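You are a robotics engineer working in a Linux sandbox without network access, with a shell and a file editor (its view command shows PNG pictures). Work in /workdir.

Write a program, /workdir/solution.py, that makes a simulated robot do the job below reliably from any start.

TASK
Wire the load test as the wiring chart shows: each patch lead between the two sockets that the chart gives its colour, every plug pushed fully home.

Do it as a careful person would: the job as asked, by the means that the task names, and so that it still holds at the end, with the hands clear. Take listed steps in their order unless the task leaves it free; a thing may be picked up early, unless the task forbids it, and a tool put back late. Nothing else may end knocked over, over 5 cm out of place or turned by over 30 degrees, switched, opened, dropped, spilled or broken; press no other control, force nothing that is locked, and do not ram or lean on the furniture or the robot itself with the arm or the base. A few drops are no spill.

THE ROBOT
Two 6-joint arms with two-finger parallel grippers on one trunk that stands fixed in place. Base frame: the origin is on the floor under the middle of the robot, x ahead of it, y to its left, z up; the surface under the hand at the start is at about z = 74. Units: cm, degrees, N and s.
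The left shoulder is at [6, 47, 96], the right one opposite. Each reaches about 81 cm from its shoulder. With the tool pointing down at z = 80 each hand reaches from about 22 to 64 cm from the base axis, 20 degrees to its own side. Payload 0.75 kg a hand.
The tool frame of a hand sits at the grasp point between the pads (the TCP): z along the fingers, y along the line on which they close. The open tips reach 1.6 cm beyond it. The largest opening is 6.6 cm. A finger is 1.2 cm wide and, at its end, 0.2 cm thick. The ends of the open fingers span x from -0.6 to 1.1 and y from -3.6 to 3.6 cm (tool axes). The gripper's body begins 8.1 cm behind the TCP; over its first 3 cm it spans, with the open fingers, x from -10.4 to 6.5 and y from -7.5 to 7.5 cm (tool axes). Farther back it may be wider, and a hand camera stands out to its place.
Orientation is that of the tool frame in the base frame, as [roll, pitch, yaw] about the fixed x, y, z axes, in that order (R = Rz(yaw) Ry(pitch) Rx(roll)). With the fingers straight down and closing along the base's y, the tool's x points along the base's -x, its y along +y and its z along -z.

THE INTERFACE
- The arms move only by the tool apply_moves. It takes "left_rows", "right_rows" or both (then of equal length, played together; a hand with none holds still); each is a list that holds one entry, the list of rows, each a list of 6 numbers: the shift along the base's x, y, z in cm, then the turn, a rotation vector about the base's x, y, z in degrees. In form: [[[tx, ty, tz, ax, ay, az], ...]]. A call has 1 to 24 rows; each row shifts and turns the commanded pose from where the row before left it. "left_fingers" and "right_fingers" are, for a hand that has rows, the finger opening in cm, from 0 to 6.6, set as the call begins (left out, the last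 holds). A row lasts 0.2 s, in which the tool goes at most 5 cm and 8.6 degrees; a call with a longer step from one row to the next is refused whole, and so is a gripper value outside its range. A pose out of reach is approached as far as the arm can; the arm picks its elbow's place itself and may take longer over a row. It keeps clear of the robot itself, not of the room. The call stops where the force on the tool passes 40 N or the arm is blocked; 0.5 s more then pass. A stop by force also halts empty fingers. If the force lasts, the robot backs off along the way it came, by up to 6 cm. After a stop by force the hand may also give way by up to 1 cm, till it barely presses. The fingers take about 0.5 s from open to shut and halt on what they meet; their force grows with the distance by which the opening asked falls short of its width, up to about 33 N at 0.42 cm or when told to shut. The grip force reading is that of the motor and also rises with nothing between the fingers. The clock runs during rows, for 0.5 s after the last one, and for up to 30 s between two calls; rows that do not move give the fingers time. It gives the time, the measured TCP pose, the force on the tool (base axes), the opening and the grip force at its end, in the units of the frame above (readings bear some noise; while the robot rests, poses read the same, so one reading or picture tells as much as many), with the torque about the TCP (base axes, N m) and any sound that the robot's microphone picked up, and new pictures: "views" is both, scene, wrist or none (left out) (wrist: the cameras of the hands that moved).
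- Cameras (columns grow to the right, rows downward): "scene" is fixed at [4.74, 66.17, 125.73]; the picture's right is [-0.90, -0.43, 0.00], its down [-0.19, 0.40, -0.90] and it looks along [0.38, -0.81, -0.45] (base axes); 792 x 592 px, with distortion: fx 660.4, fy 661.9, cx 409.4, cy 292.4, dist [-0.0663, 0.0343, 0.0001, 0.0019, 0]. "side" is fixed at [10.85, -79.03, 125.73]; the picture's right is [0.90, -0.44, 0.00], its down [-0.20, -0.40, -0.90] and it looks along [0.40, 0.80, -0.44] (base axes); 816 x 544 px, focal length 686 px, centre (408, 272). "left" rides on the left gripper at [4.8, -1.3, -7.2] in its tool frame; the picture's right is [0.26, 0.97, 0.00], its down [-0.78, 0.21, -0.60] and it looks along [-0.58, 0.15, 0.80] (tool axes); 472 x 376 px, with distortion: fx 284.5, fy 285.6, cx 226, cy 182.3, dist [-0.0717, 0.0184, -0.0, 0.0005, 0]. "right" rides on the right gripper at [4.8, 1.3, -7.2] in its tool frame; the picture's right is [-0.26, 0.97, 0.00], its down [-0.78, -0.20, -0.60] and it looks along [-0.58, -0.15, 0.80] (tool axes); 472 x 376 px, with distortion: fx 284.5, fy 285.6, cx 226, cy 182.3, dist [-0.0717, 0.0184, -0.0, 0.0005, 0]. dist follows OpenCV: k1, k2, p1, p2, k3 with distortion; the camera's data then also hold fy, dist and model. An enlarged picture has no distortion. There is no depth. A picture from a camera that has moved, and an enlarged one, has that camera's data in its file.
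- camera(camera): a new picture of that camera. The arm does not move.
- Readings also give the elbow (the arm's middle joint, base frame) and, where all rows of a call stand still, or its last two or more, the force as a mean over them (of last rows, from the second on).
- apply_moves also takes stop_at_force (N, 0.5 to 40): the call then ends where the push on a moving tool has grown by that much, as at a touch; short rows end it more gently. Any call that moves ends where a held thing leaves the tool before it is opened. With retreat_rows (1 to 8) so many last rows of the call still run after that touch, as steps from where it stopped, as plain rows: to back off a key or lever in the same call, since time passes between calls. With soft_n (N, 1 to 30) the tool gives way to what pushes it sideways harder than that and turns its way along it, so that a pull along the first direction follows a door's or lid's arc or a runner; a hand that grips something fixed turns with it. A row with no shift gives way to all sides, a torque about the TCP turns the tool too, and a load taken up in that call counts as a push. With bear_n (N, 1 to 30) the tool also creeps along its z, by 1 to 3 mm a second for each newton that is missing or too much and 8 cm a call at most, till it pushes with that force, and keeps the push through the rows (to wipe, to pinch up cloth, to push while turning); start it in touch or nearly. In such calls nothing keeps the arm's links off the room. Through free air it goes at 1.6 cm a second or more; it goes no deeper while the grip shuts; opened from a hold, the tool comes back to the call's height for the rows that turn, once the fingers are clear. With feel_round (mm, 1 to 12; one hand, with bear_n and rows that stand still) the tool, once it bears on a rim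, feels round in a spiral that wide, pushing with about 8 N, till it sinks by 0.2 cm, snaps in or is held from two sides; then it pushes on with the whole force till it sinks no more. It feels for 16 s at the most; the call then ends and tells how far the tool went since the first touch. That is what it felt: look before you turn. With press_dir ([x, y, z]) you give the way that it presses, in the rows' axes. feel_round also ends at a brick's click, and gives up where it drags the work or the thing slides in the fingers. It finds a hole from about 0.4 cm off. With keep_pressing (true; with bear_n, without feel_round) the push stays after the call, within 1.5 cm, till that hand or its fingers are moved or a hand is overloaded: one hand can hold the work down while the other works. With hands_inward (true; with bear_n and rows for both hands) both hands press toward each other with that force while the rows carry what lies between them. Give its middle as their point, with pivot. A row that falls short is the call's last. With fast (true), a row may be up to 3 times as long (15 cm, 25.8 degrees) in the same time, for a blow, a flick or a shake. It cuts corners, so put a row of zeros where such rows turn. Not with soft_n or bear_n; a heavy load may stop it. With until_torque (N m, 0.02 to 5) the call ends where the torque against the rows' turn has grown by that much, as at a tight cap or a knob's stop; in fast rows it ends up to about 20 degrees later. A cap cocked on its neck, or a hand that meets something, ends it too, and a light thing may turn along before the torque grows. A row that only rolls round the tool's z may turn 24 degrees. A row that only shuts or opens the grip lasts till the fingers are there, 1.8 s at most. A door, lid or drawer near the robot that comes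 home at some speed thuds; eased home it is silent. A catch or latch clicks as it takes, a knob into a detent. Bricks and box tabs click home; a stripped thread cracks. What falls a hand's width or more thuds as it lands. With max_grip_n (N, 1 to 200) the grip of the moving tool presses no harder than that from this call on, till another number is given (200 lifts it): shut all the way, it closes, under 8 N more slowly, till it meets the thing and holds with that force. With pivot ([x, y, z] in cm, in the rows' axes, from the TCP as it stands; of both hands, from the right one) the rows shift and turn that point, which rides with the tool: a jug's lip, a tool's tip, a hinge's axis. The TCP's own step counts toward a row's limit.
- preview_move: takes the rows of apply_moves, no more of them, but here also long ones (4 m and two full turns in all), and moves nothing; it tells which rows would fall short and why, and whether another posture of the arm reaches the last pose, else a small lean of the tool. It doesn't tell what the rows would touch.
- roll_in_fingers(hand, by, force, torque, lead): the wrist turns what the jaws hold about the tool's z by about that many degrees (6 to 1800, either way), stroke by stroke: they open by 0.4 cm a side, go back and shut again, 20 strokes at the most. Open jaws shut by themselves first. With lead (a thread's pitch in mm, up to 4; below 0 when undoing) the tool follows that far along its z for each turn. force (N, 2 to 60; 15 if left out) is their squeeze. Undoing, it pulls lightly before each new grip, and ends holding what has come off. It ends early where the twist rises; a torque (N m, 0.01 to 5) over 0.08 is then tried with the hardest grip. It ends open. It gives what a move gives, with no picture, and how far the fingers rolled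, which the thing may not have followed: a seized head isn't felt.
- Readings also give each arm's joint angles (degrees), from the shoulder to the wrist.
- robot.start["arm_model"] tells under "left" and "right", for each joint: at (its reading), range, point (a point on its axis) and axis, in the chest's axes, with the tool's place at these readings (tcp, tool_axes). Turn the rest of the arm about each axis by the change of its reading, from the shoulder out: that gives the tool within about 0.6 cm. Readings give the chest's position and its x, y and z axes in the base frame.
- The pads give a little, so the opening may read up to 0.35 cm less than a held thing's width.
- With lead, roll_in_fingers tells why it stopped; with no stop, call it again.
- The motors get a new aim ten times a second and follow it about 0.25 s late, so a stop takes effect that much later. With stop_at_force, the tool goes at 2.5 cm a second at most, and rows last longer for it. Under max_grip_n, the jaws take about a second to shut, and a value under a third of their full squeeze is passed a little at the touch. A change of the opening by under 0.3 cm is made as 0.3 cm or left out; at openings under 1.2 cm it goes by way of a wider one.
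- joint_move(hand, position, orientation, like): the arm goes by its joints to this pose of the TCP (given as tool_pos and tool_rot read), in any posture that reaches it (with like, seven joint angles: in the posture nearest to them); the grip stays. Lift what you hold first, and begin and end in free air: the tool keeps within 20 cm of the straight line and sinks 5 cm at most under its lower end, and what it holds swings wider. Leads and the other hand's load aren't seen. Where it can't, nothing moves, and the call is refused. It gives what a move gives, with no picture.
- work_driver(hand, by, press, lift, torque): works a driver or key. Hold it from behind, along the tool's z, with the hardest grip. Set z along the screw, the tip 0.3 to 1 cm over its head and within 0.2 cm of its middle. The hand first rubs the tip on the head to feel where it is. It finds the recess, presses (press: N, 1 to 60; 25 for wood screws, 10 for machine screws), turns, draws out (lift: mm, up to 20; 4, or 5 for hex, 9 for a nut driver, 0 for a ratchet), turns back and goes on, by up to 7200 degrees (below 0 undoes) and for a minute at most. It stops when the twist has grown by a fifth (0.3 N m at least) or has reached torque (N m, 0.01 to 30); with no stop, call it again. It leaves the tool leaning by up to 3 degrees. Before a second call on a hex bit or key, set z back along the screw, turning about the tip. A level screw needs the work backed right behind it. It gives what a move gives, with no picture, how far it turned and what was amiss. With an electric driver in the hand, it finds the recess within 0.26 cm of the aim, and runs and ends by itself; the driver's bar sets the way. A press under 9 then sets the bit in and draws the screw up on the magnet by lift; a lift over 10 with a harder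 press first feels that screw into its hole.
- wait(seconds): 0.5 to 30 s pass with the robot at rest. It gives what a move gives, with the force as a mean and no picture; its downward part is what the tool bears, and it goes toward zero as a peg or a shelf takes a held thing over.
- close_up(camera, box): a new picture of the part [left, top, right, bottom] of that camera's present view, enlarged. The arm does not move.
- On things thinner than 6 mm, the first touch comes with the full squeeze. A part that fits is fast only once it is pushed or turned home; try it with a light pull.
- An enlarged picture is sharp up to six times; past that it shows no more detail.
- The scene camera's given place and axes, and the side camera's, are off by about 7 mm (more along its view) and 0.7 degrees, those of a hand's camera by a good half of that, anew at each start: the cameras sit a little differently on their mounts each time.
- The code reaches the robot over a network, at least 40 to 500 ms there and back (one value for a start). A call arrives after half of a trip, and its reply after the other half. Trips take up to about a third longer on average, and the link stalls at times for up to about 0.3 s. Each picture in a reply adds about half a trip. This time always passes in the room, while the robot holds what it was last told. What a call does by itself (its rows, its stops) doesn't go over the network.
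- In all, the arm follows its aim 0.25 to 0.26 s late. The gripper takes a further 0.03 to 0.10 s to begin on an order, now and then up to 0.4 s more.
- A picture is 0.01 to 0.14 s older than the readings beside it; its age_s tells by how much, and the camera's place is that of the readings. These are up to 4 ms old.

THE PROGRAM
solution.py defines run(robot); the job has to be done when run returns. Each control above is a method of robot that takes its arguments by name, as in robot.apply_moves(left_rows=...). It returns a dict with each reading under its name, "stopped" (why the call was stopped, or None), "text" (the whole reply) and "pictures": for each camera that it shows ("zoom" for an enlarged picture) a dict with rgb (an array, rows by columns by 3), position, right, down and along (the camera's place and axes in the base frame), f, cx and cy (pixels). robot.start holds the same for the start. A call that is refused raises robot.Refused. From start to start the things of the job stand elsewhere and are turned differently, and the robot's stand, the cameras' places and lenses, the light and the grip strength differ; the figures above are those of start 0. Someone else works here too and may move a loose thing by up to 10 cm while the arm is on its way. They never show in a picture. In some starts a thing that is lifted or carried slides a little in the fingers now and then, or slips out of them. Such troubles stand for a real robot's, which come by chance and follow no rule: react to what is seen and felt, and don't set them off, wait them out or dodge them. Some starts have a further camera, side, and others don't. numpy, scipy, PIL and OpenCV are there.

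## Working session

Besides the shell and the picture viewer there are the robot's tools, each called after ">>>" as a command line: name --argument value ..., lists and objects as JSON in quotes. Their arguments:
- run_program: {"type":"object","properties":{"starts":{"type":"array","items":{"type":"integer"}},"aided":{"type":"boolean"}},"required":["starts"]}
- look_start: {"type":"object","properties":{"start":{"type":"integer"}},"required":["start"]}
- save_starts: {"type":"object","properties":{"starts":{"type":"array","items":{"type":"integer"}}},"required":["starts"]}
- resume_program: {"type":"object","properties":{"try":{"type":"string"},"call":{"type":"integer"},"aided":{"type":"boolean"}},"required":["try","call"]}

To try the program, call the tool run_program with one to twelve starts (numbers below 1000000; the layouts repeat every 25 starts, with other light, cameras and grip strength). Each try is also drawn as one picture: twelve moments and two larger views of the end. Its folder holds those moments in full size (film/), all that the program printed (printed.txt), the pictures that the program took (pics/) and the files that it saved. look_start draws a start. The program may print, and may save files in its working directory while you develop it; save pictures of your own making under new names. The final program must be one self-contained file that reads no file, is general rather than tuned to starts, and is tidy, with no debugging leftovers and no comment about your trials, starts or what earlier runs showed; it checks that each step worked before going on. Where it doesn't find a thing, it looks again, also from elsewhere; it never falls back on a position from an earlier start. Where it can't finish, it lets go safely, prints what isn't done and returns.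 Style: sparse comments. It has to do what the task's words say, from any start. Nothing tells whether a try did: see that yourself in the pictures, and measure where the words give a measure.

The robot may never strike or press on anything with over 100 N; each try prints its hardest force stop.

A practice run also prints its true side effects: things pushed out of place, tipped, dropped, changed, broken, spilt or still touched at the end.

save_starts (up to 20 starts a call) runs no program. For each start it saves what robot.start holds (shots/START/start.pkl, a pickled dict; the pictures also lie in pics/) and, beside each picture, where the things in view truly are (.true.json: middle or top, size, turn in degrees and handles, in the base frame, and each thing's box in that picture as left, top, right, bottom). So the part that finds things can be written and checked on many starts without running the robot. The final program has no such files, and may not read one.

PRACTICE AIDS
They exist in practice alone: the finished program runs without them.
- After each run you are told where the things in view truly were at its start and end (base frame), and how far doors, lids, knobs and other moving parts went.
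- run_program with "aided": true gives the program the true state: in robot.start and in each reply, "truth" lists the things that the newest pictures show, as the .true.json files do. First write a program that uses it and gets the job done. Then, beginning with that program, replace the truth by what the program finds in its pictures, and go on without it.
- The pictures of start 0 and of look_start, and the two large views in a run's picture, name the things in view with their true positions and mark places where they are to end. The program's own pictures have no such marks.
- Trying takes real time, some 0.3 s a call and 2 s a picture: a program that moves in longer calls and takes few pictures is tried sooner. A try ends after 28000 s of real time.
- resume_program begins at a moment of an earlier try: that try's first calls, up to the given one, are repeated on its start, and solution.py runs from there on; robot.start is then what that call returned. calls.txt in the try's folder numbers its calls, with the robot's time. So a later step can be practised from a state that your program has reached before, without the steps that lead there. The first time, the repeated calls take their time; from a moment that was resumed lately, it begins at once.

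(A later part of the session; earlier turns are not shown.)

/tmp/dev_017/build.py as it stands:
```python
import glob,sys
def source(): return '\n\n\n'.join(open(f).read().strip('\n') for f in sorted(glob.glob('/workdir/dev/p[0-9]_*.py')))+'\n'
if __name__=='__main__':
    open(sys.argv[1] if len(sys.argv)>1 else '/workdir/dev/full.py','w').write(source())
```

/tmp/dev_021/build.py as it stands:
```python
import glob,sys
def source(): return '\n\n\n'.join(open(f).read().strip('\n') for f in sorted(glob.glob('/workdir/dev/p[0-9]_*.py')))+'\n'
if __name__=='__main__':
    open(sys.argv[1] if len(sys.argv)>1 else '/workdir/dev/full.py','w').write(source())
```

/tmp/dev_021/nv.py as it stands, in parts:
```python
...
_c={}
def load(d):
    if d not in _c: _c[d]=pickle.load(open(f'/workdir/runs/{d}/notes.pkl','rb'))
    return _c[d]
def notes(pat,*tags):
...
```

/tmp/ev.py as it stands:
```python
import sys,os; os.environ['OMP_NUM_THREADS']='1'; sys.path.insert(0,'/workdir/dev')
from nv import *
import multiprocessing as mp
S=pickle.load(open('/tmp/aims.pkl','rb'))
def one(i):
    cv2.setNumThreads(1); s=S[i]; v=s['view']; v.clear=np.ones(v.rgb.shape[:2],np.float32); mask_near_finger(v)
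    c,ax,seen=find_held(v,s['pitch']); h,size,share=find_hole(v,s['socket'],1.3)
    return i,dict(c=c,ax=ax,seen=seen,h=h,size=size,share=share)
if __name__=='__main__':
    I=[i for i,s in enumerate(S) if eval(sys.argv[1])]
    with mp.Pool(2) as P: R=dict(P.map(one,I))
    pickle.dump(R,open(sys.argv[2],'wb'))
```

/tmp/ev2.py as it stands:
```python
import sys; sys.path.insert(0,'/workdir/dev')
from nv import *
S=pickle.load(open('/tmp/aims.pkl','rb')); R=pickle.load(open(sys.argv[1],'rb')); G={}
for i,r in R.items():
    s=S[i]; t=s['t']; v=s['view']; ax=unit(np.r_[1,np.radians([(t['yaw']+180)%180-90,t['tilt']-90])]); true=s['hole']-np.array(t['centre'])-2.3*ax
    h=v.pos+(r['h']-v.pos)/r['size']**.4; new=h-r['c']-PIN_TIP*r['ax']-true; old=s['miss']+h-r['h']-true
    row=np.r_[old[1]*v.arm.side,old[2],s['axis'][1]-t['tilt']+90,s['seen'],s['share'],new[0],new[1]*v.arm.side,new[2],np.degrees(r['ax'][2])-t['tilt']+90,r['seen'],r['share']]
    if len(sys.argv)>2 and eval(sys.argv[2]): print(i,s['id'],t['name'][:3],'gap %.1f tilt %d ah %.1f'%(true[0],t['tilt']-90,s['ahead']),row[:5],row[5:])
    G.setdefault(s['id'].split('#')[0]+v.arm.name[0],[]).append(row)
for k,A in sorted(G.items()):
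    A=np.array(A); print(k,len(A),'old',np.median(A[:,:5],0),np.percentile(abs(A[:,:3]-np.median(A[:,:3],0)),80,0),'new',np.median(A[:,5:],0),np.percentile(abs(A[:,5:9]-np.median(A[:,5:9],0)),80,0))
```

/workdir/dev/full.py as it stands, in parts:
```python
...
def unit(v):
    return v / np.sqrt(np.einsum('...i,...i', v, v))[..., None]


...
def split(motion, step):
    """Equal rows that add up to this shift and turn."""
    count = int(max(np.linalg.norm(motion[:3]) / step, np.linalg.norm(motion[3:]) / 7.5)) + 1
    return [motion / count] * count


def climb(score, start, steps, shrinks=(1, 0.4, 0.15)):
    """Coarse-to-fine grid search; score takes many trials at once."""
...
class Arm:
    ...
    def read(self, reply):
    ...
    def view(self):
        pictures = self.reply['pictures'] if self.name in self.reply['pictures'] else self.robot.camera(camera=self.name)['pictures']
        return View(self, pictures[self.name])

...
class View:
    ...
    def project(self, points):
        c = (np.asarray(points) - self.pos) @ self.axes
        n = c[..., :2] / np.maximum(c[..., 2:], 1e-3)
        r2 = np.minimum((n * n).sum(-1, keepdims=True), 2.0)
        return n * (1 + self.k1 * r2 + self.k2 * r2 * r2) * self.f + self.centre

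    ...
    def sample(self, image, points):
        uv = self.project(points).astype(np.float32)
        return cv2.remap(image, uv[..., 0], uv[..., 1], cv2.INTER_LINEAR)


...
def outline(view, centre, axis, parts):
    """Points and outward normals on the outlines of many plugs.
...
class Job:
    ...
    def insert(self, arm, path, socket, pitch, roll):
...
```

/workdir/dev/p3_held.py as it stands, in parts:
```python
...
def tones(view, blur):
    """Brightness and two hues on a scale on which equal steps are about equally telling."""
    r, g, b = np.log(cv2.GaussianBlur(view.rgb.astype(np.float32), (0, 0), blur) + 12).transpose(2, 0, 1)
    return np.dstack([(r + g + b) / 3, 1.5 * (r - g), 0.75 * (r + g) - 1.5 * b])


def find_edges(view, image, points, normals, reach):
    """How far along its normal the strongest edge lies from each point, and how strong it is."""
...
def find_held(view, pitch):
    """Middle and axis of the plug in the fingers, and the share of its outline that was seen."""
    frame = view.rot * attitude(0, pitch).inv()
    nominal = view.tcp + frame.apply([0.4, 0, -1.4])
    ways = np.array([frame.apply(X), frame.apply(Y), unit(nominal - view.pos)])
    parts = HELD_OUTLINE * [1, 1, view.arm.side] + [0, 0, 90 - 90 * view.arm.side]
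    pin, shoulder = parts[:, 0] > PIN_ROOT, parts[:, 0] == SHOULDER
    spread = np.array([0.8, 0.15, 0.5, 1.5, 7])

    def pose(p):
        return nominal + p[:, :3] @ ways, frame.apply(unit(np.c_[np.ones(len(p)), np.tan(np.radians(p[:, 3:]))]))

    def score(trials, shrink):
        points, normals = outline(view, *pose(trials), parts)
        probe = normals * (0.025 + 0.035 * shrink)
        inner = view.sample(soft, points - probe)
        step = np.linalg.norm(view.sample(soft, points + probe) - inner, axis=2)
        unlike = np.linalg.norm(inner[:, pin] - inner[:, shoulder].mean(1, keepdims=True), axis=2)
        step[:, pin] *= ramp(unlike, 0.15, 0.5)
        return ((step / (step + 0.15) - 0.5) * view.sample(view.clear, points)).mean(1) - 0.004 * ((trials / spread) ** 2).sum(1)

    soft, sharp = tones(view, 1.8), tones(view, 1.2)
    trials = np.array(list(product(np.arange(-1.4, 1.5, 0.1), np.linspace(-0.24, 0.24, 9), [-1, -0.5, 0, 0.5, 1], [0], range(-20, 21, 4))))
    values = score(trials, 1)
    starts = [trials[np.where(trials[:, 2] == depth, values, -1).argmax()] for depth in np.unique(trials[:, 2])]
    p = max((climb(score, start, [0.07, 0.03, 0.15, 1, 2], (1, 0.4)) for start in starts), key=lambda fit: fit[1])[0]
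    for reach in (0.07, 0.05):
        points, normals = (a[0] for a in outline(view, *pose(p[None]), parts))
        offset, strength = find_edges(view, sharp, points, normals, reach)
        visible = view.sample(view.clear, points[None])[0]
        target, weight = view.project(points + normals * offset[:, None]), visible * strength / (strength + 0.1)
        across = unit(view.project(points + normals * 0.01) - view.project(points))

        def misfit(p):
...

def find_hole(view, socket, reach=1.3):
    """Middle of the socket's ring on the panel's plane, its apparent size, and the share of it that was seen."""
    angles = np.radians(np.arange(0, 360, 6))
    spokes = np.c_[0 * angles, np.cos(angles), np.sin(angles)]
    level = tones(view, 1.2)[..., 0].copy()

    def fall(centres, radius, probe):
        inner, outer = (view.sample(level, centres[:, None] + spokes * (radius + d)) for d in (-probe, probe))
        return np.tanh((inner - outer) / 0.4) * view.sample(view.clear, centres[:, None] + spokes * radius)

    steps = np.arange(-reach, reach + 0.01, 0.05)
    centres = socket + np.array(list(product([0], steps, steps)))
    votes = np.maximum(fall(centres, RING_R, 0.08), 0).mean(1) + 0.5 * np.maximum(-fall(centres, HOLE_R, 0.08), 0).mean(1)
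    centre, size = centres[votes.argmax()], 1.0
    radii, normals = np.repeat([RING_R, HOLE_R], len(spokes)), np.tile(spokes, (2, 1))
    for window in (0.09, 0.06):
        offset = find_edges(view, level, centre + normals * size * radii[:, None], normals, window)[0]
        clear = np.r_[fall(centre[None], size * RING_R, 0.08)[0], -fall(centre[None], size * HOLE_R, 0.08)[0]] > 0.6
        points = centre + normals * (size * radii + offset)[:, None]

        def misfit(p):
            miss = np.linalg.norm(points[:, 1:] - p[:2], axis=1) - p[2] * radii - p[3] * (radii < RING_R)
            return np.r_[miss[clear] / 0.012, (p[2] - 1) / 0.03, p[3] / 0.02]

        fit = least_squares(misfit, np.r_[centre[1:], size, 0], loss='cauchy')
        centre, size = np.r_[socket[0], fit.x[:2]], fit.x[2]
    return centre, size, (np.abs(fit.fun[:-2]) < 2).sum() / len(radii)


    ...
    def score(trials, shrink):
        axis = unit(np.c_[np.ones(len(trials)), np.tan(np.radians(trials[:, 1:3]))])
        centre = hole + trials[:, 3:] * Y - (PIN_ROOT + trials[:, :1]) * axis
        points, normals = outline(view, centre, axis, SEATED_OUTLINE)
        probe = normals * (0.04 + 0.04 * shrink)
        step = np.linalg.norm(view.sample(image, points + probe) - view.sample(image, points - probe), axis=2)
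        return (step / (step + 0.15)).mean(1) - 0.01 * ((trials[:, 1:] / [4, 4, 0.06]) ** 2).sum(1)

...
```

```bash
cd /workdir; sed -i 's/spread = np.array(\[0.8, 0.15, 0.5, 1.5, 7\])/spread = np.array([0.8, 0.15, 0.5, 0.8, 7])/; s/\[0.07, 0.03, 0.15, 1, 2\], (1, 0.4)/[0.07, 0.03, 0.15, 0.5, 2], (1, 0.4)/' dev/p3_held.py; python3 dev/build.py; export MALLOC_MMAP_THRESHOLD_=1000000000 MALLOC_TRIM_THRESHOLD_=1000000000; time python3 /tmp/ev.py "'s10' in s['id'] or i%4==0" /tmp/e2.pkl; python3 /tmp/ev2.py /tmp/e2.pkl "abs(row[6:8]).max()>.17" 
```

```text
36 017s1#289 blu gap 0.4 tilt 1 ah 0.8 [ 0.04 -0.22 -0.5   0.69  0.82] [ 0.24  0.04 -0.22 -0.48  0.71  0.82]
56 017s3#129 gre gap 1.8 tilt 14 ah 0.0 [ -0.06   0.78 -16.29   0.48   0.62] [-0.18  0.01  0.5  -9.72  0.62  0.62]
60 017s3#141 gre gap 1.3 tilt 19 ah 0.3 [  0.1    1.03 -16.72   0.56   0.65] [  0.08   0.24   0.33 -12.85   0.62   0.63]
64 017s3#164 gre gap 0.7 tilt -2 ah 0.5 [ 0.08 -0.22  2.27  0.85  0.78] [ 0.22  0.08 -0.22  2.16  0.87  0.78]
68 017s3#179 gre gap 1.7 tilt 14 ah 1.3 [ -0.85   1.82 -26.3    0.5    0.66] [  0.17  -0.53   0.26 -13.32   0.5    0.66]
72 017s3#217 yel gap 0.5 tilt -3 ah 0.3 [ 0.09  0.44 -0.04  0.73  0.09] [ 0.15 -0.31 -0.67 -0.04  0.71  0.07]
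76 017s3#225 yel gap 0.7 tilt -2 ah 0.6 [-0.66  0.69 -0.68  0.65  0.1 ] [-0.15 -1.17 -0.87 -0.64  0.69  0.07]
88 017s3#319 blu gap 0.6 tilt -1 ah -0.1 [ 0.09 -0.24  0.48  0.81  0.8 ] [ 0.27  0.09 -0.24  0.5   0.81  0.8 ]
100 017s3#368 blu gap 0.0 tilt -9 ah 1.0 [-0.47 -0.07  0.86  0.5   0.46] [ 0.19 -0.47 -0.07  0.9   0.55  0.46]
116 021s0#68 yel gap 0.7 tilt 1 ah 0.7 [-0.04 -0.17 -1.21  0.71  0.8 ] [ 0.24 -0.04 -0.17 -1.23  0.71  0.8 ]
149 021s10#78 bla gap 2.5 tilt 0 ah 1.7 [-0.18  0.83 -2.9   0.46  0.26] [-0.6  -0.02  0.65 -2.07  0.57  0.26]
156 021s10#158 blu gap 2.0 tilt -1 ah 0.3 [-0.13 -0.91 10.2   0.46  0.28] [ 1.16 -0.1  -0.74 12.81  0.27  0.28]
159 021s10#228 bla gap 1.6 tilt -3 ah 1.8 [-0.41  0.99 -9.31  0.5   0.93] [-0.37 -0.39  1.15 -6.4   0.46  0.93]
162 021s10#245 blu gap 0.9 tilt 1 ah 0.3 [-0.09 -0.13 -1.3   0.67  0.26] [ 0.26  1.02  0.12 -1.2   0.71  0.21]
163 021s10#252 blu gap 1.2 tilt 3 ah 0.3 [ 0.23  0.21 -1.75  0.73  0.17] [ 0.53  1.3  -1.09 -1.61  0.74  0.17]
166 021s10#258 blu gap 0.7 tilt 1 ah 0.3 [-0.11 -0.13 -2.44  0.73  0.31] [ 0.33  0.94  0.12 -1.2   0.76  0.23]
171 021s10#300 gre gap 3.1 tilt -2 ah 1.4 [-0.47  0.54 -4.59  0.56  0.25] [-0.47 -0.21  0.14  2.73  0.66  0.24]
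172 021s10#302 gre gap 3.4 tilt -3 ah 1.4 [-0.47  0.54 -3.33  0.54  0.7 ] [-0.49 -0.18  0.1   4.27  0.73  0.7 ]
176 021s10#336 gre gap 0.9 tilt 0 ah 0.9 [-0.15  0.6  -3.32  0.48  0.16] [ 0.25  1.14 -0.56 -0.63  0.71  0.16]
177 021s10#338 gre gap 1.1 tilt 0 ah 1.0 [-0.18  0.33 -2.95  0.52  0.24] [ 0.04  1.03 -0.45  0.14  0.64  0.24]
180 021s10#359 bla gap 1.3 tilt -5 ah 1.9 [-0.15 -0.11  0.44  0.6   0.82] [ 0.41 -0.32 -0.26 -2.52  0.4   0.82]
184 021s10#426 gre gap 1.1 tilt 5 ah 1.2 [-0.26  0.47 -3.91  0.54  0.3 ] [-0.1   0.95  0.3   2.45  0.61  0.2 ]
185 021s10#432 gre gap 1.8 tilt 5 ah 1.1 [-0.2   0.35 -4.99  0.5   0.15] [ 0.35  1.15 -1.53 -1.01  0.63  0.1 ]
194 021s10#487 gre gap 3.2 tilt -1 ah 0.5 [-0.04 -0.18 -1.11  0.65  0.21] [-0.22  0.45  0.54 -0.97  0.67  0.13]
284 021s12#288 bla gap 1.7 tilt -2 ah 0.3 [-0.11 -0.06  0.95  0.9   0.82] [-0.17 -0.16  0.47 -3.15  0.5   0.82]
017s1l 4 old [-0.   -0.06 -0.66  0.73  0.69] [0.08 0.03 0.98] new [ 0.14  0.   -0.07 -0.74  0.74  0.68] [0.13 0.08 0.04 0.64]
017s1r 7 old [ 0.   -0.03 -0.5   0.77  0.82] [0.06 0.11 0.9 ] new [ 0.03  0.   -0.03 -0.48  0.77  0.82] [0.23 0.05 0.11 0.89]
017s3l 6 old [-0.07  0.03  0.41  0.89  0.83] [0.16 0.41 0.45] new [-0.05 -0.11 -0.05  0.44  0.87  0.83] [0.1  0.2  0.63 0.48]
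017s3r 11 old [-0.   -0.05  0.43  0.81  0.65] [ 0.1   0.83 16.72] new [ 0.07  0.   -0.05  0.44  0.81  0.63] [ 0.15  0.24  0.31 10.16]
021s0l 3 old [-0.04 -0.05 -1.21  0.75  0.92] [0.03 0.1  0.48] new [ 0.02 -0.04 -0.05 -1.23  0.73  0.92] [0.15 0.03 0.11 0.54]
021s0r 5 old [0.03 0.02 0.32 0.85 0.84] [0.04 0.06 0.67] new [-0.1   0.03  0.01  0.55  0.83  0.84] [0.08 0.04 0.06 0.7 ]
021s10l 13 old [ 0.02 -0.06 -0.67  0.73  0.92] [0.1  0.06 0.91] new [-0.    0.02 -0.06 -1.09  0.73  0.92] [0.15 0.1  0.08 1.06]
021s10r 42 old [-0.13  0.11 -1.66  0.57  0.39] [0.13 0.38 2.52] new [-0.02 -0.03  0.02 -0.65  0.67  0.39] [0.28 0.17 0.11 0.99]
021s11l 6 old [-0.03 -0.05 -0.14  0.85  0.65] [0.03 0.07 0.85] new [-0.01 -0.03 -0.05 -0.14  0.87  0.65] [0.06 0.02 0.07 0.86]
021s11r 8 old [-0.04 -0.05 -0.53  0.77  0.8 ] [0.05 0.05 0.55] new [-0.03 -0.04 -0.05 -0.54  0.8   0.8 ] [0.1  0.05 0.05 0.51]
021s12l 4 old [-0.01 -0.05 -0.46  0.71  0.75] [0.04 0.08 0.45] new [ 0.02 -0.   -0.06 -0.45  0.75  0.75] [0.15 0.04 0.09 0.28]
021s12r 4 old [-0.07 -0.05  0.2   0.84  0.77] [0.07 0.05 1.81] new [-0.14 -0.07  0.02 -1.63  0.73  0.77] [0.09 0.1  0.23 2.07]
021s8l 3 old [ 0.   -0.01 -1.1   0.77  0.84] [0.05 0.06 0.26] new [-0.03  0.   -0.01 -1.06  0.77  0.84] [0.13 0.05 0.06 0.27]
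021s8r 3 old [ 0.02 -0.03 -0.24  0.81  0.8 ] [0.05 0.02 1.34] new [ 0.01  0.02 -0.03 -0.1   0.81  0.8 ] [0.15 0.05 0.02 1.22]
021s9l 6 old [-0.01 -0.02 -0.04  0.78  0.81] [0.04 0.07 1.28] new [-0.01 -0.   -0.03 -0.09  0.8   0.81] [0.1  0.04 0.08 1.29]
021s9r 2 old [-0.    0.04 -0.76  0.76  0.84] [0.01 0.03 0.04] new [-0.07 -0.    0.03 -0.78  0.75  0.84] [0.02 0.01 0.03 0.01]
real	3m57.224s
user	7m33.134s
sys	0m5.723s
```

```bash
cd /workdir; python3 - <<'E'
p='/workdir/dev/p3_held.py'; s=open(p).read()
a=s.index("    soft, sharp = tones(view, 1.8)"); b=s.index("def find_hole")
s=s[:a]+'''    def refine(p):
        for reach in (0.07, 0.05):
            points, normals = (a[0] for a in outline(view, *pose(p[None]), parts))
            offset, strength = find_edges(view, sharp, points, normals, reach)
            visible = view.sample(view.clear, points[None])[0] + 1e-6
            target, weight = view.project(points + normals * offset[:, None]), visible * strength / (strength + 0.1)
            across = unit(view.project(points + normals * 0.01) - view.project(points))

            def misfit(p):
                miss = ((view.project(outline(view, *pose(p[None]), parts)[0][0]) - target) * across).sum(1)
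                return np.r_[miss * weight * 1000 / view.f[0], p / spread]

            fit = least_squares(misfit, p, loss='cauchy', x_scale=spread, ftol=1e-4)
            p = fit.x
        return p[None], np.average((np.abs(fit.fun[:-5]) < 1.5) & (strength > 0.05), weights=visible)

    soft, sharp = tones(view, 1.8), tones(view, 1.2)
    fits = []
    for depth in (-1, -0.5, 0, 0.5, 1):
        trials = np.array(list(product(np.arange(-1.4, 1.5, 0.1), np.linspace(-0.24, 0.24, 9), [depth], [0], range(-20, 21, 4))))
        start = trials[score(trials, 1).argmax()]
        fits += [refine(start), refine(climb(score, start, [0.05, 0.02, 0.12, 0.5, 1.5], [0.6])[0])]
    p, seen = max(fits, key=lambda fit: fit[1] + 2 * score(fit[0], 0.4)[0])
    centre, axis = pose(p)
    return centre[0], axis[0], seen


'''+s[b:]
open(p,'w').write(s)
E
python3 dev/build.py; export MALLOC_MMAP_THRESHOLD_=1000000000 MALLOC_TRIM_THRESHOLD_=1000000000; time python3 /tmp/ev.py "'s10' in s['id'] or i%4==0 or (s['t']['name'][:3]=='bla' and i%2==0)" /tmp/e2.pkl; python3 /tmp/ev2.py /tmp/e2.pkl "abs(row[6:8]).max()>.17 or r['seen']<.62" 
```

```text
60 017s3#141 gre gap 1.3 tilt 19 ah 0.3 [  0.1    1.03 -16.72   0.56   0.65] [ -0.09   0.23   0.45 -10.82   0.73   0.63]
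64 017s3#164 gre gap 0.7 tilt -2 ah 0.5 [ 0.08 -0.22  2.27  0.85  0.78] [ 0.22  0.08 -0.23  2.25  0.87  0.78]
68 017s3#179 gre gap 1.7 tilt 14 ah 1.3 [ -0.85   1.82 -26.3    0.5    0.66] [ -0.16  -0.71   1.03 -21.38   0.75   0.66]
72 017s3#217 yel gap 0.5 tilt -3 ah 0.3 [ 0.09  0.44 -0.04  0.73  0.09] [ 0.14 -0.31 -0.67 -0.05  0.75  0.07]
76 017s3#225 yel gap 0.7 tilt -2 ah 0.6 [-0.66  0.69 -0.68  0.65  0.1 ] [-0.16 -1.17 -0.86 -0.79  0.73  0.07]
88 017s3#319 blu gap 0.6 tilt -1 ah -0.1 [ 0.09 -0.24  0.48  0.81  0.8 ] [ 0.27  0.09 -0.24  0.49  0.81  0.8 ]
100 017s3#368 blu gap 0.0 tilt -9 ah 1.0 [-0.47 -0.07  0.86  0.5   0.46] [-0.04 -0.56 -0.    1.46  0.59  0.46]
149 021s10#78 bla gap 2.5 tilt 0 ah 1.7 [-0.18  0.83 -2.9   0.46  0.26] [-0.56  0.    0.53 -1.27  0.69  0.26]
156 021s10#158 blu gap 2.0 tilt -1 ah 0.3 [-0.13 -0.91 10.2   0.46  0.28] [ 1.42 -0.08 -0.91 10.15  0.46  0.28]
159 021s10#228 bla gap 1.6 tilt -3 ah 1.8 [-0.41  0.99 -9.31  0.5   0.93] [-0.25 -0.34  1.08 -6.86  0.54  0.93]
162 021s10#245 blu gap 0.9 tilt 1 ah 0.3 [-0.09 -0.13 -1.3   0.67  0.26] [ 0.27  1.03  0.12 -1.22  0.76  0.21]
163 021s10#252 blu gap 1.2 tilt 3 ah 0.3 [ 0.23  0.21 -1.75  0.73  0.17] [ 0.52  1.3  -1.09 -1.61  0.83  0.17]
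166 021s10#258 blu gap 0.7 tilt 1 ah 0.3 [-0.11 -0.13 -2.44  0.73  0.31] [ 0.35  0.95  0.12 -1.25  0.7   0.23]
171 021s10#300 gre gap 3.1 tilt -2 ah 1.4 [-0.47  0.54 -4.59  0.56  0.25] [-0.52 -0.21  0.14  3.4   0.64  0.24]
172 021s10#302 gre gap 3.4 tilt -3 ah 1.4 [-0.47  0.54 -3.33  0.54  0.7 ] [-0.49 -0.19  0.11  4.18  0.73  0.7 ]
176 021s10#336 gre gap 0.9 tilt 0 ah 0.9 [-0.15  0.6  -3.32  0.48  0.16] [ 0.34  1.16 -0.58 -1.4   0.76  0.16]
177 021s10#338 gre gap 1.1 tilt 0 ah 1.0 [-0.18  0.33 -2.95  0.52  0.24] [ 0.18  1.05 -0.48 -1.06  0.75  0.24]
179 021s10#342 gre gap 1.0 tilt 5 ah 1.0 [-0.17  0.41 -3.27  0.5   0.65] [-0.06  0.04  0.05 -0.56  0.61  0.65]
180 021s10#359 bla gap 1.3 tilt -5 ah 1.9 [-0.15 -0.11  0.44  0.6   0.82] [ 0.51 -0.35 -0.31 -3.03  0.44  0.82]
184 021s10#426 gre gap 1.1 tilt 5 ah 1.2 [-0.26  0.47 -3.91  0.54  0.3 ] [ 0.16  0.96  0.32 -0.9   0.77  0.2 ]
185 021s10#432 gre gap 1.8 tilt 5 ah 1.1 [-0.2   0.35 -4.99  0.5   0.15] [ 0.34  1.15 -1.53 -0.89  0.68  0.1 ]
194 021s10#487 gre gap 3.2 tilt -1 ah 0.5 [-0.04 -0.18 -1.11  0.65  0.21] [-0.23  0.45  0.54 -0.82  0.75  0.13]
017s1l 4 old [-0.   -0.06 -0.66  0.73  0.69] [0.08 0.03 0.98] new [ 0.07 -0.   -0.06 -0.24  0.76  0.68] [0.13 0.08 0.02 0.69]
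017s1r 9 old [ 0.   -0.02 -0.11  0.79  0.81] [0.05 0.11 1.03] new [ 0.   -0.01 -0.02  0.38  0.83  0.81] [0.17 0.04 0.11 0.89]
017s3l 8 old [-0.04  0.02  0.41  0.91  0.83] [0.11 0.29 0.43] new [-0.06 -0.07 -0.01  0.42  0.94  0.83] [0.09 0.17 0.42 0.43]
017s3r 11 old [-0.   -0.05  0.43  0.81  0.65] [ 0.1   0.83 16.72] new [-0.02  0.   -0.02  0.42  0.87  0.63] [0.14 0.23 0.22 1.83]
021s0l 3 old [-0.04 -0.05 -1.21  0.75  0.92] [0.03 0.1  0.48] new [ 0.02 -0.07 -0.04 -0.49  0.77  0.92] [0.08 0.03 0.09 0.56]
021s0r 7 old [0.03 0.02 0.32 0.85 0.84] [0.04 0.07 0.58] new [-0.1   0.03  0.02  0.11  0.87  0.84] [0.1  0.04 0.07 0.57]
021s10l 13 old [ 0.02 -0.06 -0.67  0.73  0.92] [0.1  0.06 0.91] new [-0.02  0.02 -0.06 -1.08  0.77  0.92] [0.15 0.1  0.08 0.95]
021s10r 42 old [-0.13  0.11 -1.66  0.57  0.39] [0.13 0.38 2.52] new [-0.01 -0.04  0.03 -0.88  0.73  0.39] [0.33 0.17 0.11 0.95]
021s11l 6 old [-0.03 -0.05 -0.14  0.85  0.65] [0.03 0.07 0.85] new [ 0.01 -0.03 -0.04 -0.62  0.9   0.65] [0.07 0.03 0.05 0.68]
021s11r 9 old [-0.04 -0.05 -0.42  0.77  0.8 ] [0.06 0.05 0.5 ] new [-0.03 -0.03 -0.05 -0.42  0.85  0.8 ] [0.08 0.05 0.05 0.73]
021s12l 4 old [-0.01 -0.05 -0.46  0.71  0.75] [0.04 0.08 0.45] new [ 0.06 -0.01 -0.06 -0.82  0.78  0.75] [0.13 0.04 0.08 0.37]
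021s12r 7 old [-0.05 -0.05  0.53  0.83  0.81] [0.09 0.09 1.  ] new [-0.13 -0.07 -0.04  0.51  0.85  0.81] [0.09 0.1  0.08 0.97]
021s8l 3 old [ 0.   -0.01 -1.1   0.77  0.84] [0.05 0.06 0.26] new [-0.02  0.   -0.01 -1.05  0.79  0.84] [0.12 0.05 0.06 0.27]
021s8r 4 old [ 0.05 -0.02  0.14  0.81  0.8 ] [0.05 0.06 1.26] new [-0.06  0.05 -0.01  0.31  0.86  0.8 ] [0.16 0.05 0.06 1.17]
021s9l 6 old [-0.01 -0.02 -0.04  0.78  0.81] [0.04 0.07 1.28] new [-0.03 -0.02  0.03 -0.35  0.85  0.81] [0.07 0.04 0.08 1.57]
021s9r 3 old [ 0.    0.02 -0.72  0.81  0.84] [0.01 0.03 0.79] new [-0.09  0.    0.02 -0.76  0.88  0.84] [0.04 0.01 0.03 0.77]
real	3m39.720s
user	7m1.101s
sys	0m1.009s
```

```bash
cd /workdir; cat > /tmp/pulled.py <<'E'
import sys; sys.path.insert(0,'/workdir/dev')
import nv
from nv import *
for run in sorted(r for p in sys.argv[1:] for r in glob.glob('/workdir/runs/'+p)):
    C=pickle.load(open(run+'/calls.pkl','rb')); N=notes(run.split('/')[-1]); so=N[-1]['sockets']; last={}
    for k,(name,kw,r) in enumerate(C):
        for t in r.get('truth') or []:
            if 'plug' in t['name'] and abs(t['centre'][2]-78)<.6 and t['centre'][0]>49.6:
                s=int(abs(so[:,1]-t['centre'][1]).argmin()); x=t['centre'][0]
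                if s in last and x<last[s][1]-.05: print(run[-11:],'socket',s,last[s],'->',k+1,x)
                last[s]=(k+1,x)
    print(run[-11:],{s:v for s,v in sorted(last.items()) if v[1]<50.85}); nv._c.clear()
E
python3 /tmp/pulled.py '021*'; python3 - <<'E'
import pickle
C=pickle.load(open('/workdir/runs/021_start11/calls.pkl','rb'))
for k,(n,kw,r) in enumerate(C[:280]):
    T=[(t['centre'],t['yaw']) for t in r.get('truth') or [] if 'yellow' in t['name'] and 'plug' in t['name']]
    if k>124 and T and k%1==0 and (len(T)>1 or T[0][0][1]<3) : print(k+1,T)
E
```

```text
/021_start0 socket 1 (82, 51.0) -> 83 50.9
/021_start0 socket 1 (104, 50.9) -> 105 50.8
/021_start0 socket 5 (244, 51.0) -> 245 50.9
/021_start0 socket 1 (329, 51.0) -> 330 50.9
/021_start0 {}
021_start10 {}
021_start11 socket 2 (51, 51.0) -> 52 50.9
021_start11 socket 3 (292, 51.0) -> 293 50.9
021_start11 socket 4 (176, 50.9) -> 413 49.8
021_start11 {}
021_start12 socket 7 (238, 51.0) -> 239 50.9
021_start12 socket 8 (279, 51.0) -> 280 50.9
021_start12 socket 9 (283, 51.0) -> 284 50.9
021_start12 socket 5 (299, 51.0) -> 300 50.9
021_start12 {}
/021_start8 {0: (252, 50.8)}
/021_start9 socket 7 (51, 51.0) -> 52 50.9
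/021_start9 socket 5 (280, 51.0) -> 281 50.9
/021_start9 {}
126 [([36.7, 9.9, 74.6], -10.0), ([50.9, -11.4, 78.0], -90.0)]
127 [([36.7, 9.9, 74.6], -10.0), ([50.9, -11.4, 78.0], -90.0)]
128 [([36.7, 9.9, 74.6], -10.0), ([50.9, -11.4, 78.0], -90.0)]
129 [([36.7, 9.9, 74.6], -10.0), ([50.9, -11.4, 78.0], -90.0)]
130 [([36.7, 9.9, 74.6], -10.0), ([50.9, -11.4, 78.0], -90.0)]
131 [([36.7, 9.9, 74.6], -10.0), ([50.9, -11.4, 78.0], -90.0)]
132 [([36.7, 9.9, 74.6], -10.0), ([50.9, -11.4, 78.0], -90.0)]
133 [([36.7, 9.9, 74.6], -10.0), ([50.9, -11.4, 78.0], -90.0)]
134 [([37.0, 9.8, 74.6], -10.0), ([50.9, -11.4, 78.0], -90.0)]
135 [([46.4, 6.1, 78.1], -88.0), ([50.9, -11.4, 78.0], -90.0)]
136 [([46.4, 6.1, 78.1], -88.0), ([50.9, -11.4, 78.0], -90.0)]
137 [([48.6, 6.8, 77.9], -90.0), ([50.9, -11.4, 78.0], -90.0)]
138 [([48.6, 6.8, 77.9], -90.0), ([50.9, -11.4, 78.0], -90.0)]
139 [([48.9, 6.6, 78.0], -90.0), ([50.9, -11.4, 78.0], -90.0)]
140 [([49.3, 6.4, 77.8], -90.0), ([50.9, -11.4, 78.0], -90.0)]
141 [([49.3, 6.4, 77.7], -90.0), ([50.9, -11.4, 78.0], -90.0)]
142 [([47.3, 6.6, 77.4], -90.0), ([50.9, -11.4, 78.0], -90.0)]
143 [([47.3, 6.6, 77.4], -90.0), ([50.9, -11.4, 78.0], -90.0)]
144 [([48.5, 6.8, 78.2], -90.0), ([50.9, -11.4, 78.0], -90.0)]
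145 [([48.5, 6.8, 78.2], -90.0), ([50.9, -11.4, 78.0], -90.0)]
146 [([48.8, 6.6, 78.1], -90.0), ([50.9, -11.4, 78.0], -90.0)]
147 [([49.3, 6.4, 77.8], -91.0), ([50.9, -11.4, 78.0], -90.0)]
148 [([49.3, 6.4, 77.7], -90.0), ([50.9, -11.4, 78.0], -90.0)]
149 [([47.4, 6.5, 77.5], -90.0), ([50.9, -11.4, 78.0], -90.0)]
150 [([47.4, 6.5, 77.5], -90.0), ([50.9, -11.4, 78.0], -90.0)]
151 [([48.3, 6.7, 78.2], -90.0), ([50.9, -11.4, 78.0], -90.0)]
152 [([48.3, 6.7, 78.2], -90.0), ([50.9, -11.4, 78.0], -90.0)]
153 [([48.9, 6.7, 77.9], -90.0), ([50.9, -11.4, 78.0], -90.0)]
154 [([49.3, 6.7, 77.9], -90.0), ([50.9, -11.4, 78.0], -90.0)]
155 [([49.3, 6.7, 77.9], -89.0), ([50.9, -11.4, 78.0], -90.0)]
156 [([47.5, 6.8, 77.8], -90.0), ([50.9, -11.4, 78.0], -90.0)]
157 [([47.5, 6.8, 77.8], -90.0), ([50.9, -11.4, 78.0], -90.0)]
158 [([48.4, 6.7, 78.1], -89.0), ([50.9, -11.4, 78.0], -90.0)]
159 [([48.4, 6.7, 78.1], -90.0), ([50.9, -11.4, 78.0], -90.0)]
160 [([48.9, 6.7, 77.9], -90.0), ([50.9, -11.4, 78.0], -90.0)]
161 [([49.4, 6.7, 77.9], -89.0), ([50.9, -11.4, 78.0], -90.0)]
162 [([49.4, 6.7, 77.9], -89.0), ([50.9, -11.4, 78.0], -90.0)]
163 [([47.5, 6.9, 77.7], -89.0), ([50.9, -11.4, 78.0], -90.0)]
164 [([43.0, 6.1, 76.4], -89.0), ([50.9, -11.4, 78.0], -90.0)]
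165 [([42.9, 6.2, 75.0], -89.0), ([50.9, -11.4, 78.0], -90.0)]
166 [([43.0, 6.7, 74.6], -51.0), ([50.9, -11.4, 78.0], -90.0)]
167 [([42.6, 7.1, 74.6], -44.0), ([50.9, -11.4, 78.0], -90.0)]
168 [([42.6, 7.1, 74.6], -44.0), ([50.9, -11.4, 78.0], -90.0)]
169 [([42.6, 7.1, 74.6], -44.0), ([50.9, -11.4, 78.0], -90.0)]
170 [([42.6, 7.1, 74.6], -44.0), ([50.9, -11.4, 78.0], -90.0)]
171 [([42.6, 7.1, 74.6], -44.0), ([50.9, -11.4, 78.0], -90.0)]
172 [([42.6, 7.1, 74.6], -44.0), ([50.9, -11.4, 78.0], -90.0)]
173 [([42.6, 7.0, 74.6], -44.0), ([50.9, -11.4, 78.0], -90.0)]
174 [([42.5, 6.8, 74.6], -43.0), ([50.9, -11.4, 78.0], -90.0)]
175 [([41.9, 5.8, 74.6], -39.0), ([50.9, -11.4, 78.0], -90.0)]
176 [([40.4, 3.3, 74.6], -36.0), ([50.9, -11.4, 77.9], -89.0)]
177 [([38.5, 0.1, 74.6], -33.0), ([47.0, -12.0, 74.6], -77.0)]
178 [([38.5, 0.1, 74.6], -33.0), ([47.0, -12.0, 74.6], -77.0)]
179 [([38.5, 0.1, 74.6], -33.0), ([47.0, -12.0, 74.6], -77.0)]
180 [([38.5, 0.1, 74.6], -33.0), ([47.0, -12.0, 74.6], -77.0)]
181 [([38.5, 0.1, 74.6], -33.0), ([47.0, -12.0, 74.6], -77.0)]
182 [([38.5, 0.1, 74.6], -33.0), ([47.0, -12.0, 74.6], -77.0)]
183 [([38.5, 0.1, 74.6], -33.0), ([47.0, -12.0, 74.6], -77.0)]
184 [([38.5, 0.1, 74.6], -33.0), ([47.0, -12.0, 74.6], -77.0)]
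185 [([38.5, 0.1, 74.6], -33.0), ([47.0, -12.0, 74.6], -77.0)]
186 [([38.5, 0.1, 74.6], -33.0), ([47.0, -12.0, 74.6], -77.0)]
187 [([39.0, -0.3, 74.6], -34.0), ([47.0, -12.0, 74.6], -77.0)]
188 [([46.0, 6.3, 77.7], -90.0), ([46.2, -11.5, 74.6], -131.0)]
189 [([46.0, 6.3, 77.7], -90.0), ([46.2, -11.5, 74.6], -131.0)]
190 [([48.3, 6.9, 78.1], -89.0), ([46.2, -11.4, 74.6], -131.0)]
191 [([48.3, 6.9, 78.1], -89.0), ([46.2, -11.4, 74.6], -131.0)]
192 [([48.9, 6.6, 78.0], -90.0), ([46.2, -11.4, 74.6], -131.0)]
193 [([49.3, 6.4, 78.0], -90.0), ([46.2, -11.4, 74.6], -132.0)]
194 [([49.3, 6.4, 77.9], -90.0), ([46.2, -11.4, 74.6], -132.0)]
195 [([47.4, 6.7, 77.7], -90.0), ([46.1, -11.4, 74.6], -135.0)]
196 [([47.4, 6.7, 77.7], -90.0), ([46.1, -11.4, 74.6], -135.0)]
197 [([48.2, 6.7, 78.1], -89.0), ([46.1, -11.4, 74.6], -135.0)]
198 [([48.2, 6.7, 78.1], -89.0), ([46.1, -11.4, 74.6], -135.0)]
199 [([49.0, 6.7, 78.0], -90.0), ([46.1, -11.4, 74.6], -135.0)]
200 [([49.4, 6.7, 77.9], -89.0), ([46.1, -11.4, 74.6], -135.0)]
201 [([49.4, 6.7, 77.9], -89.0), ([46.1, -11.4, 74.6], -135.0)]
202 [([47.5, 6.8, 77.7], -89.0), ([46.2, -11.3, 74.6], -135.0)]
203 [([47.5, 6.8, 77.7], -89.0), ([46.2, -11.3, 74.6], -135.0)]
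204 [([48.4, 6.8, 78.2], -89.0), ([46.1, -11.4, 74.6], -135.0)]
205 [([48.4, 6.7, 78.2], -89.0), ([46.1, -11.4, 74.6], -135.0)]
206 [([48.4, 6.8, 77.9], -90.0), ([46.1, -11.4, 74.6], -135.0)]
207 [([48.4, 6.8, 77.9], -90.0), ([46.1, -11.4, 74.6], -135.0)]
208 [([48.9, 6.6, 78.0], -90.0), ([46.1, -11.4, 74.6], -135.0)]
209 [([49.3, 6.3, 77.8], -91.0), ([46.1, -11.4, 74.6], -135.0)]
210 [([49.3, 6.3, 77.8], -90.0), ([46.1, -11.4, 74.6], -135.0)]
211 [([47.4, 6.5, 77.5], -91.0), ([46.1, -11.4, 74.6], -135.0)]
212 [([47.4, 6.5, 77.5], -91.0), ([46.1, -11.4, 74.6], -135.0)]
213 [([48.2, 6.7, 78.3], -88.0), ([46.1, -11.4, 74.6], -135.0)]
214 [([48.2, 6.7, 78.3], -88.0), ([46.1, -11.4, 74.6], -135.0)]
215 [([48.3, 6.7, 78.1], -90.0), ([46.1, -11.4, 74.6], -135.0)]
216 [([48.4, 6.6, 78.1], -90.0), ([46.1, -11.4, 74.6], -135.0)]
217 [([48.8, 6.8, 77.9], -90.0), ([46.1, -11.4, 74.6], -135.0)]
218 [([49.4, 6.8, 78.0], -90.0), ([46.1, -11.4, 74.6], -135.0)]
219 [([49.4, 6.7, 78.0], -90.0), ([46.1, -11.4, 74.6], -135.0)]
220 [([49.4, 6.7, 77.9], -89.0), ([46.1, -11.3, 74.6], -135.0)]
221 [([47.5, 7.1, 77.6], -89.0), ([46.2, -11.3, 74.6], -135.0)]
222 [([42.5, 4.9, 76.4], -89.0), ([45.6, -10.2, 74.6], -120.0)]
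223 [([42.5, 5.0, 74.9], -89.0), ([45.6, -10.2, 74.6], -120.0)]
224 [([42.5, 5.7, 74.6], -81.0), ([45.6, -10.1, 74.6], -119.0)]
225 [([42.8, 5.7, 74.6], -71.0), ([45.6, -10.1, 74.6], -118.0)]
226 [([42.8, 5.7, 74.6], -71.0), ([45.6, -10.1, 74.6], -118.0)]
227 [([42.8, 5.7, 74.6], -71.0), ([45.6, -10.1, 74.6], -118.0)]
228 [([42.8, 5.7, 74.6], -71.0), ([45.6, -10.1, 74.6], -118.0)]
229 [([42.8, 5.7, 74.6], -71.0), ([45.6, -10.1, 74.6], -118.0)]
230 [([42.8, 5.7, 74.6], -71.0), ([45.6, -10.1, 74.6], -118.0)]
231 [([42.8, 5.7, 74.6], -71.0), ([45.6, -10.1, 74.6], -118.0)]
232 [([42.8, 5.7, 74.6], -71.0), ([45.6, -10.1, 74.6], -118.0)]
233 [([42.8, 5.7, 74.6], -71.0), ([45.6, -10.1, 74.6], -118.0)]
234 [([42.8, 5.7, 74.6], -71.0), ([45.6, -10.0, 74.6], -118.0)]
235 [([44.5, 2.3, 74.7], -128.0), ([46.7, 6.8, 77.9], -91.0)]
236 [([44.5, 2.3, 74.7], -128.0), ([46.7, 6.8, 77.9], -91.0)]
237 [([45.0, 1.8, 74.7], -139.0), ([48.5, 6.9, 77.6], -90.0)]
238 [([45.0, 1.8, 74.7], -139.0), ([48.5, 6.9, 77.6], -90.0)]
239 [([45.0, 1.8, 74.7], -140.0), ([48.4, 6.9, 78.0], -90.0)]
240 [([45.0, 1.8, 74.7], -140.0), ([48.4, 6.9, 78.0], -90.0)]
241 [([45.1, 1.6, 74.7], -142.0), ([48.8, 6.9, 78.0], -90.0)]
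242 [([45.3, 1.5, 74.7], -144.0), ([49.4, 7.0, 77.8], -90.0)]
243 [([45.3, 1.5, 74.7], -144.0), ([49.4, 7.0, 77.8], -90.0)]
244 [([45.2, 1.8, 74.7], -141.0), ([47.4, 6.9, 77.4], -89.0)]
245 [([45.2, 1.8, 74.7], -141.0), ([47.4, 6.9, 77.4], -89.0)]
246 [([45.1, 1.7, 74.7], -142.0), ([48.5, 6.8, 78.5], -90.0)]
247 [([45.1, 1.7, 74.7], -142.0), ([48.6, 6.8, 78.5], -90.0)]
248 [([45.1, 1.8, 74.7], -141.0), ([48.3, 6.8, 77.9], -90.0)]
249 [([45.1, 1.8, 74.7], -141.0), ([48.3, 6.8, 77.9], -90.0)]
250 [([45.2, 1.7, 74.7], -142.0), ([48.9, 6.9, 78.0], -90.0)]
251 [([45.3, 1.5, 74.7], -144.0), ([49.3, 7.0, 77.9], -90.0)]
252 [([45.3, 1.5, 74.7], -144.0), ([49.4, 7.0, 77.8], -90.0)]
253 [([45.3, 1.8, 74.7], -141.0), ([47.3, 7.0, 77.5], -89.0)]
254 [([45.3, 1.8, 74.7], -141.0), ([47.3, 7.0, 77.5], -89.0)]
255 [([45.1, 1.8, 74.7], -142.0), ([48.4, 6.9, 78.5], -91.0)]
256 [([45.1, 1.8, 74.7], -142.0), ([48.4, 6.9, 78.5], -91.0)]
257 [([45.1, 1.8, 74.7], -141.0), ([48.4, 6.8, 77.9], -90.0)]
258 [([45.1, 1.8, 74.7], -141.0), ([48.4, 6.8, 78.0], -90.0)]
259 [([45.3, 1.7, 74.7], -143.0), ([49.0, 6.8, 78.0], -90.0)]
260 [([45.4, 1.6, 74.7], -144.0), ([49.3, 7.2, 77.7], -90.0)]
261 [([45.4, 1.6, 74.7], -144.0), ([49.3, 7.4, 77.6], -90.0)]
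262 [([45.3, 1.9, 74.7], -141.0), ([47.3, 7.4, 77.0], -90.0)]
263 [([45.3, 1.9, 74.7], -141.0), ([47.3, 7.4, 77.0], -90.0)]
264 [([45.2, 1.9, 74.7], -140.0), ([48.4, 6.8, 78.6], -90.0)]
265 [([45.2, 1.9, 74.7], -140.0), ([48.4, 6.8, 78.6], -90.0)]
266 [([45.2, 1.8, 74.7], -141.0), ([48.4, 6.9, 78.0], -90.0)]
267 [([45.2, 1.8, 74.7], -141.0), ([48.4, 6.9, 78.0], -90.0)]
268 [([45.3, 1.7, 74.7], -142.0), ([48.9, 6.9, 78.0], -90.0)]
269 [([45.7, 1.4, 74.7], -146.0), ([49.8, 6.8, 77.9], -90.0)]
270 [([45.9, 1.2, 74.7], -148.0), ([50.3, 6.8, 77.9], -89.0)]
271 [([45.9, 1.1, 74.7], -149.0), ([50.4, 6.8, 78.0], -89.0)]
272 [([45.9, 1.1, 74.7], -149.0), ([50.5, 6.8, 78.0], -89.0)]
273 [([46.1, 0.9, 74.7], -152.0), ([50.9, 6.8, 78.0], -89.0)]
274 [([46.1, 0.9, 74.7], -152.0), ([50.9, 6.8, 78.0], -89.0)]
275 [([46.1, 0.9, 74.7], -152.0), ([50.9, 6.8, 78.0], -89.0)]
276 [([46.1, 0.9, 74.7], -152.0), ([50.9, 6.8, 78.0], -89.0)]
277 [([46.1, 0.9, 74.7], -152.0), ([50.9, 6.8, 78.0], -89.0)]
278 [([46.1, 0.9, 74.7], -152.0), ([50.9, 6.8, 78.0], -89.0)]
279 [([46.1, 0.9, 74.7], -152.0), ([50.9, 6.8, 78.0], -89.0)]
280 [([46.1, 0.9, 74.7], -152.0), ([50.9, 6.8, 78.0], -89.0)]
```

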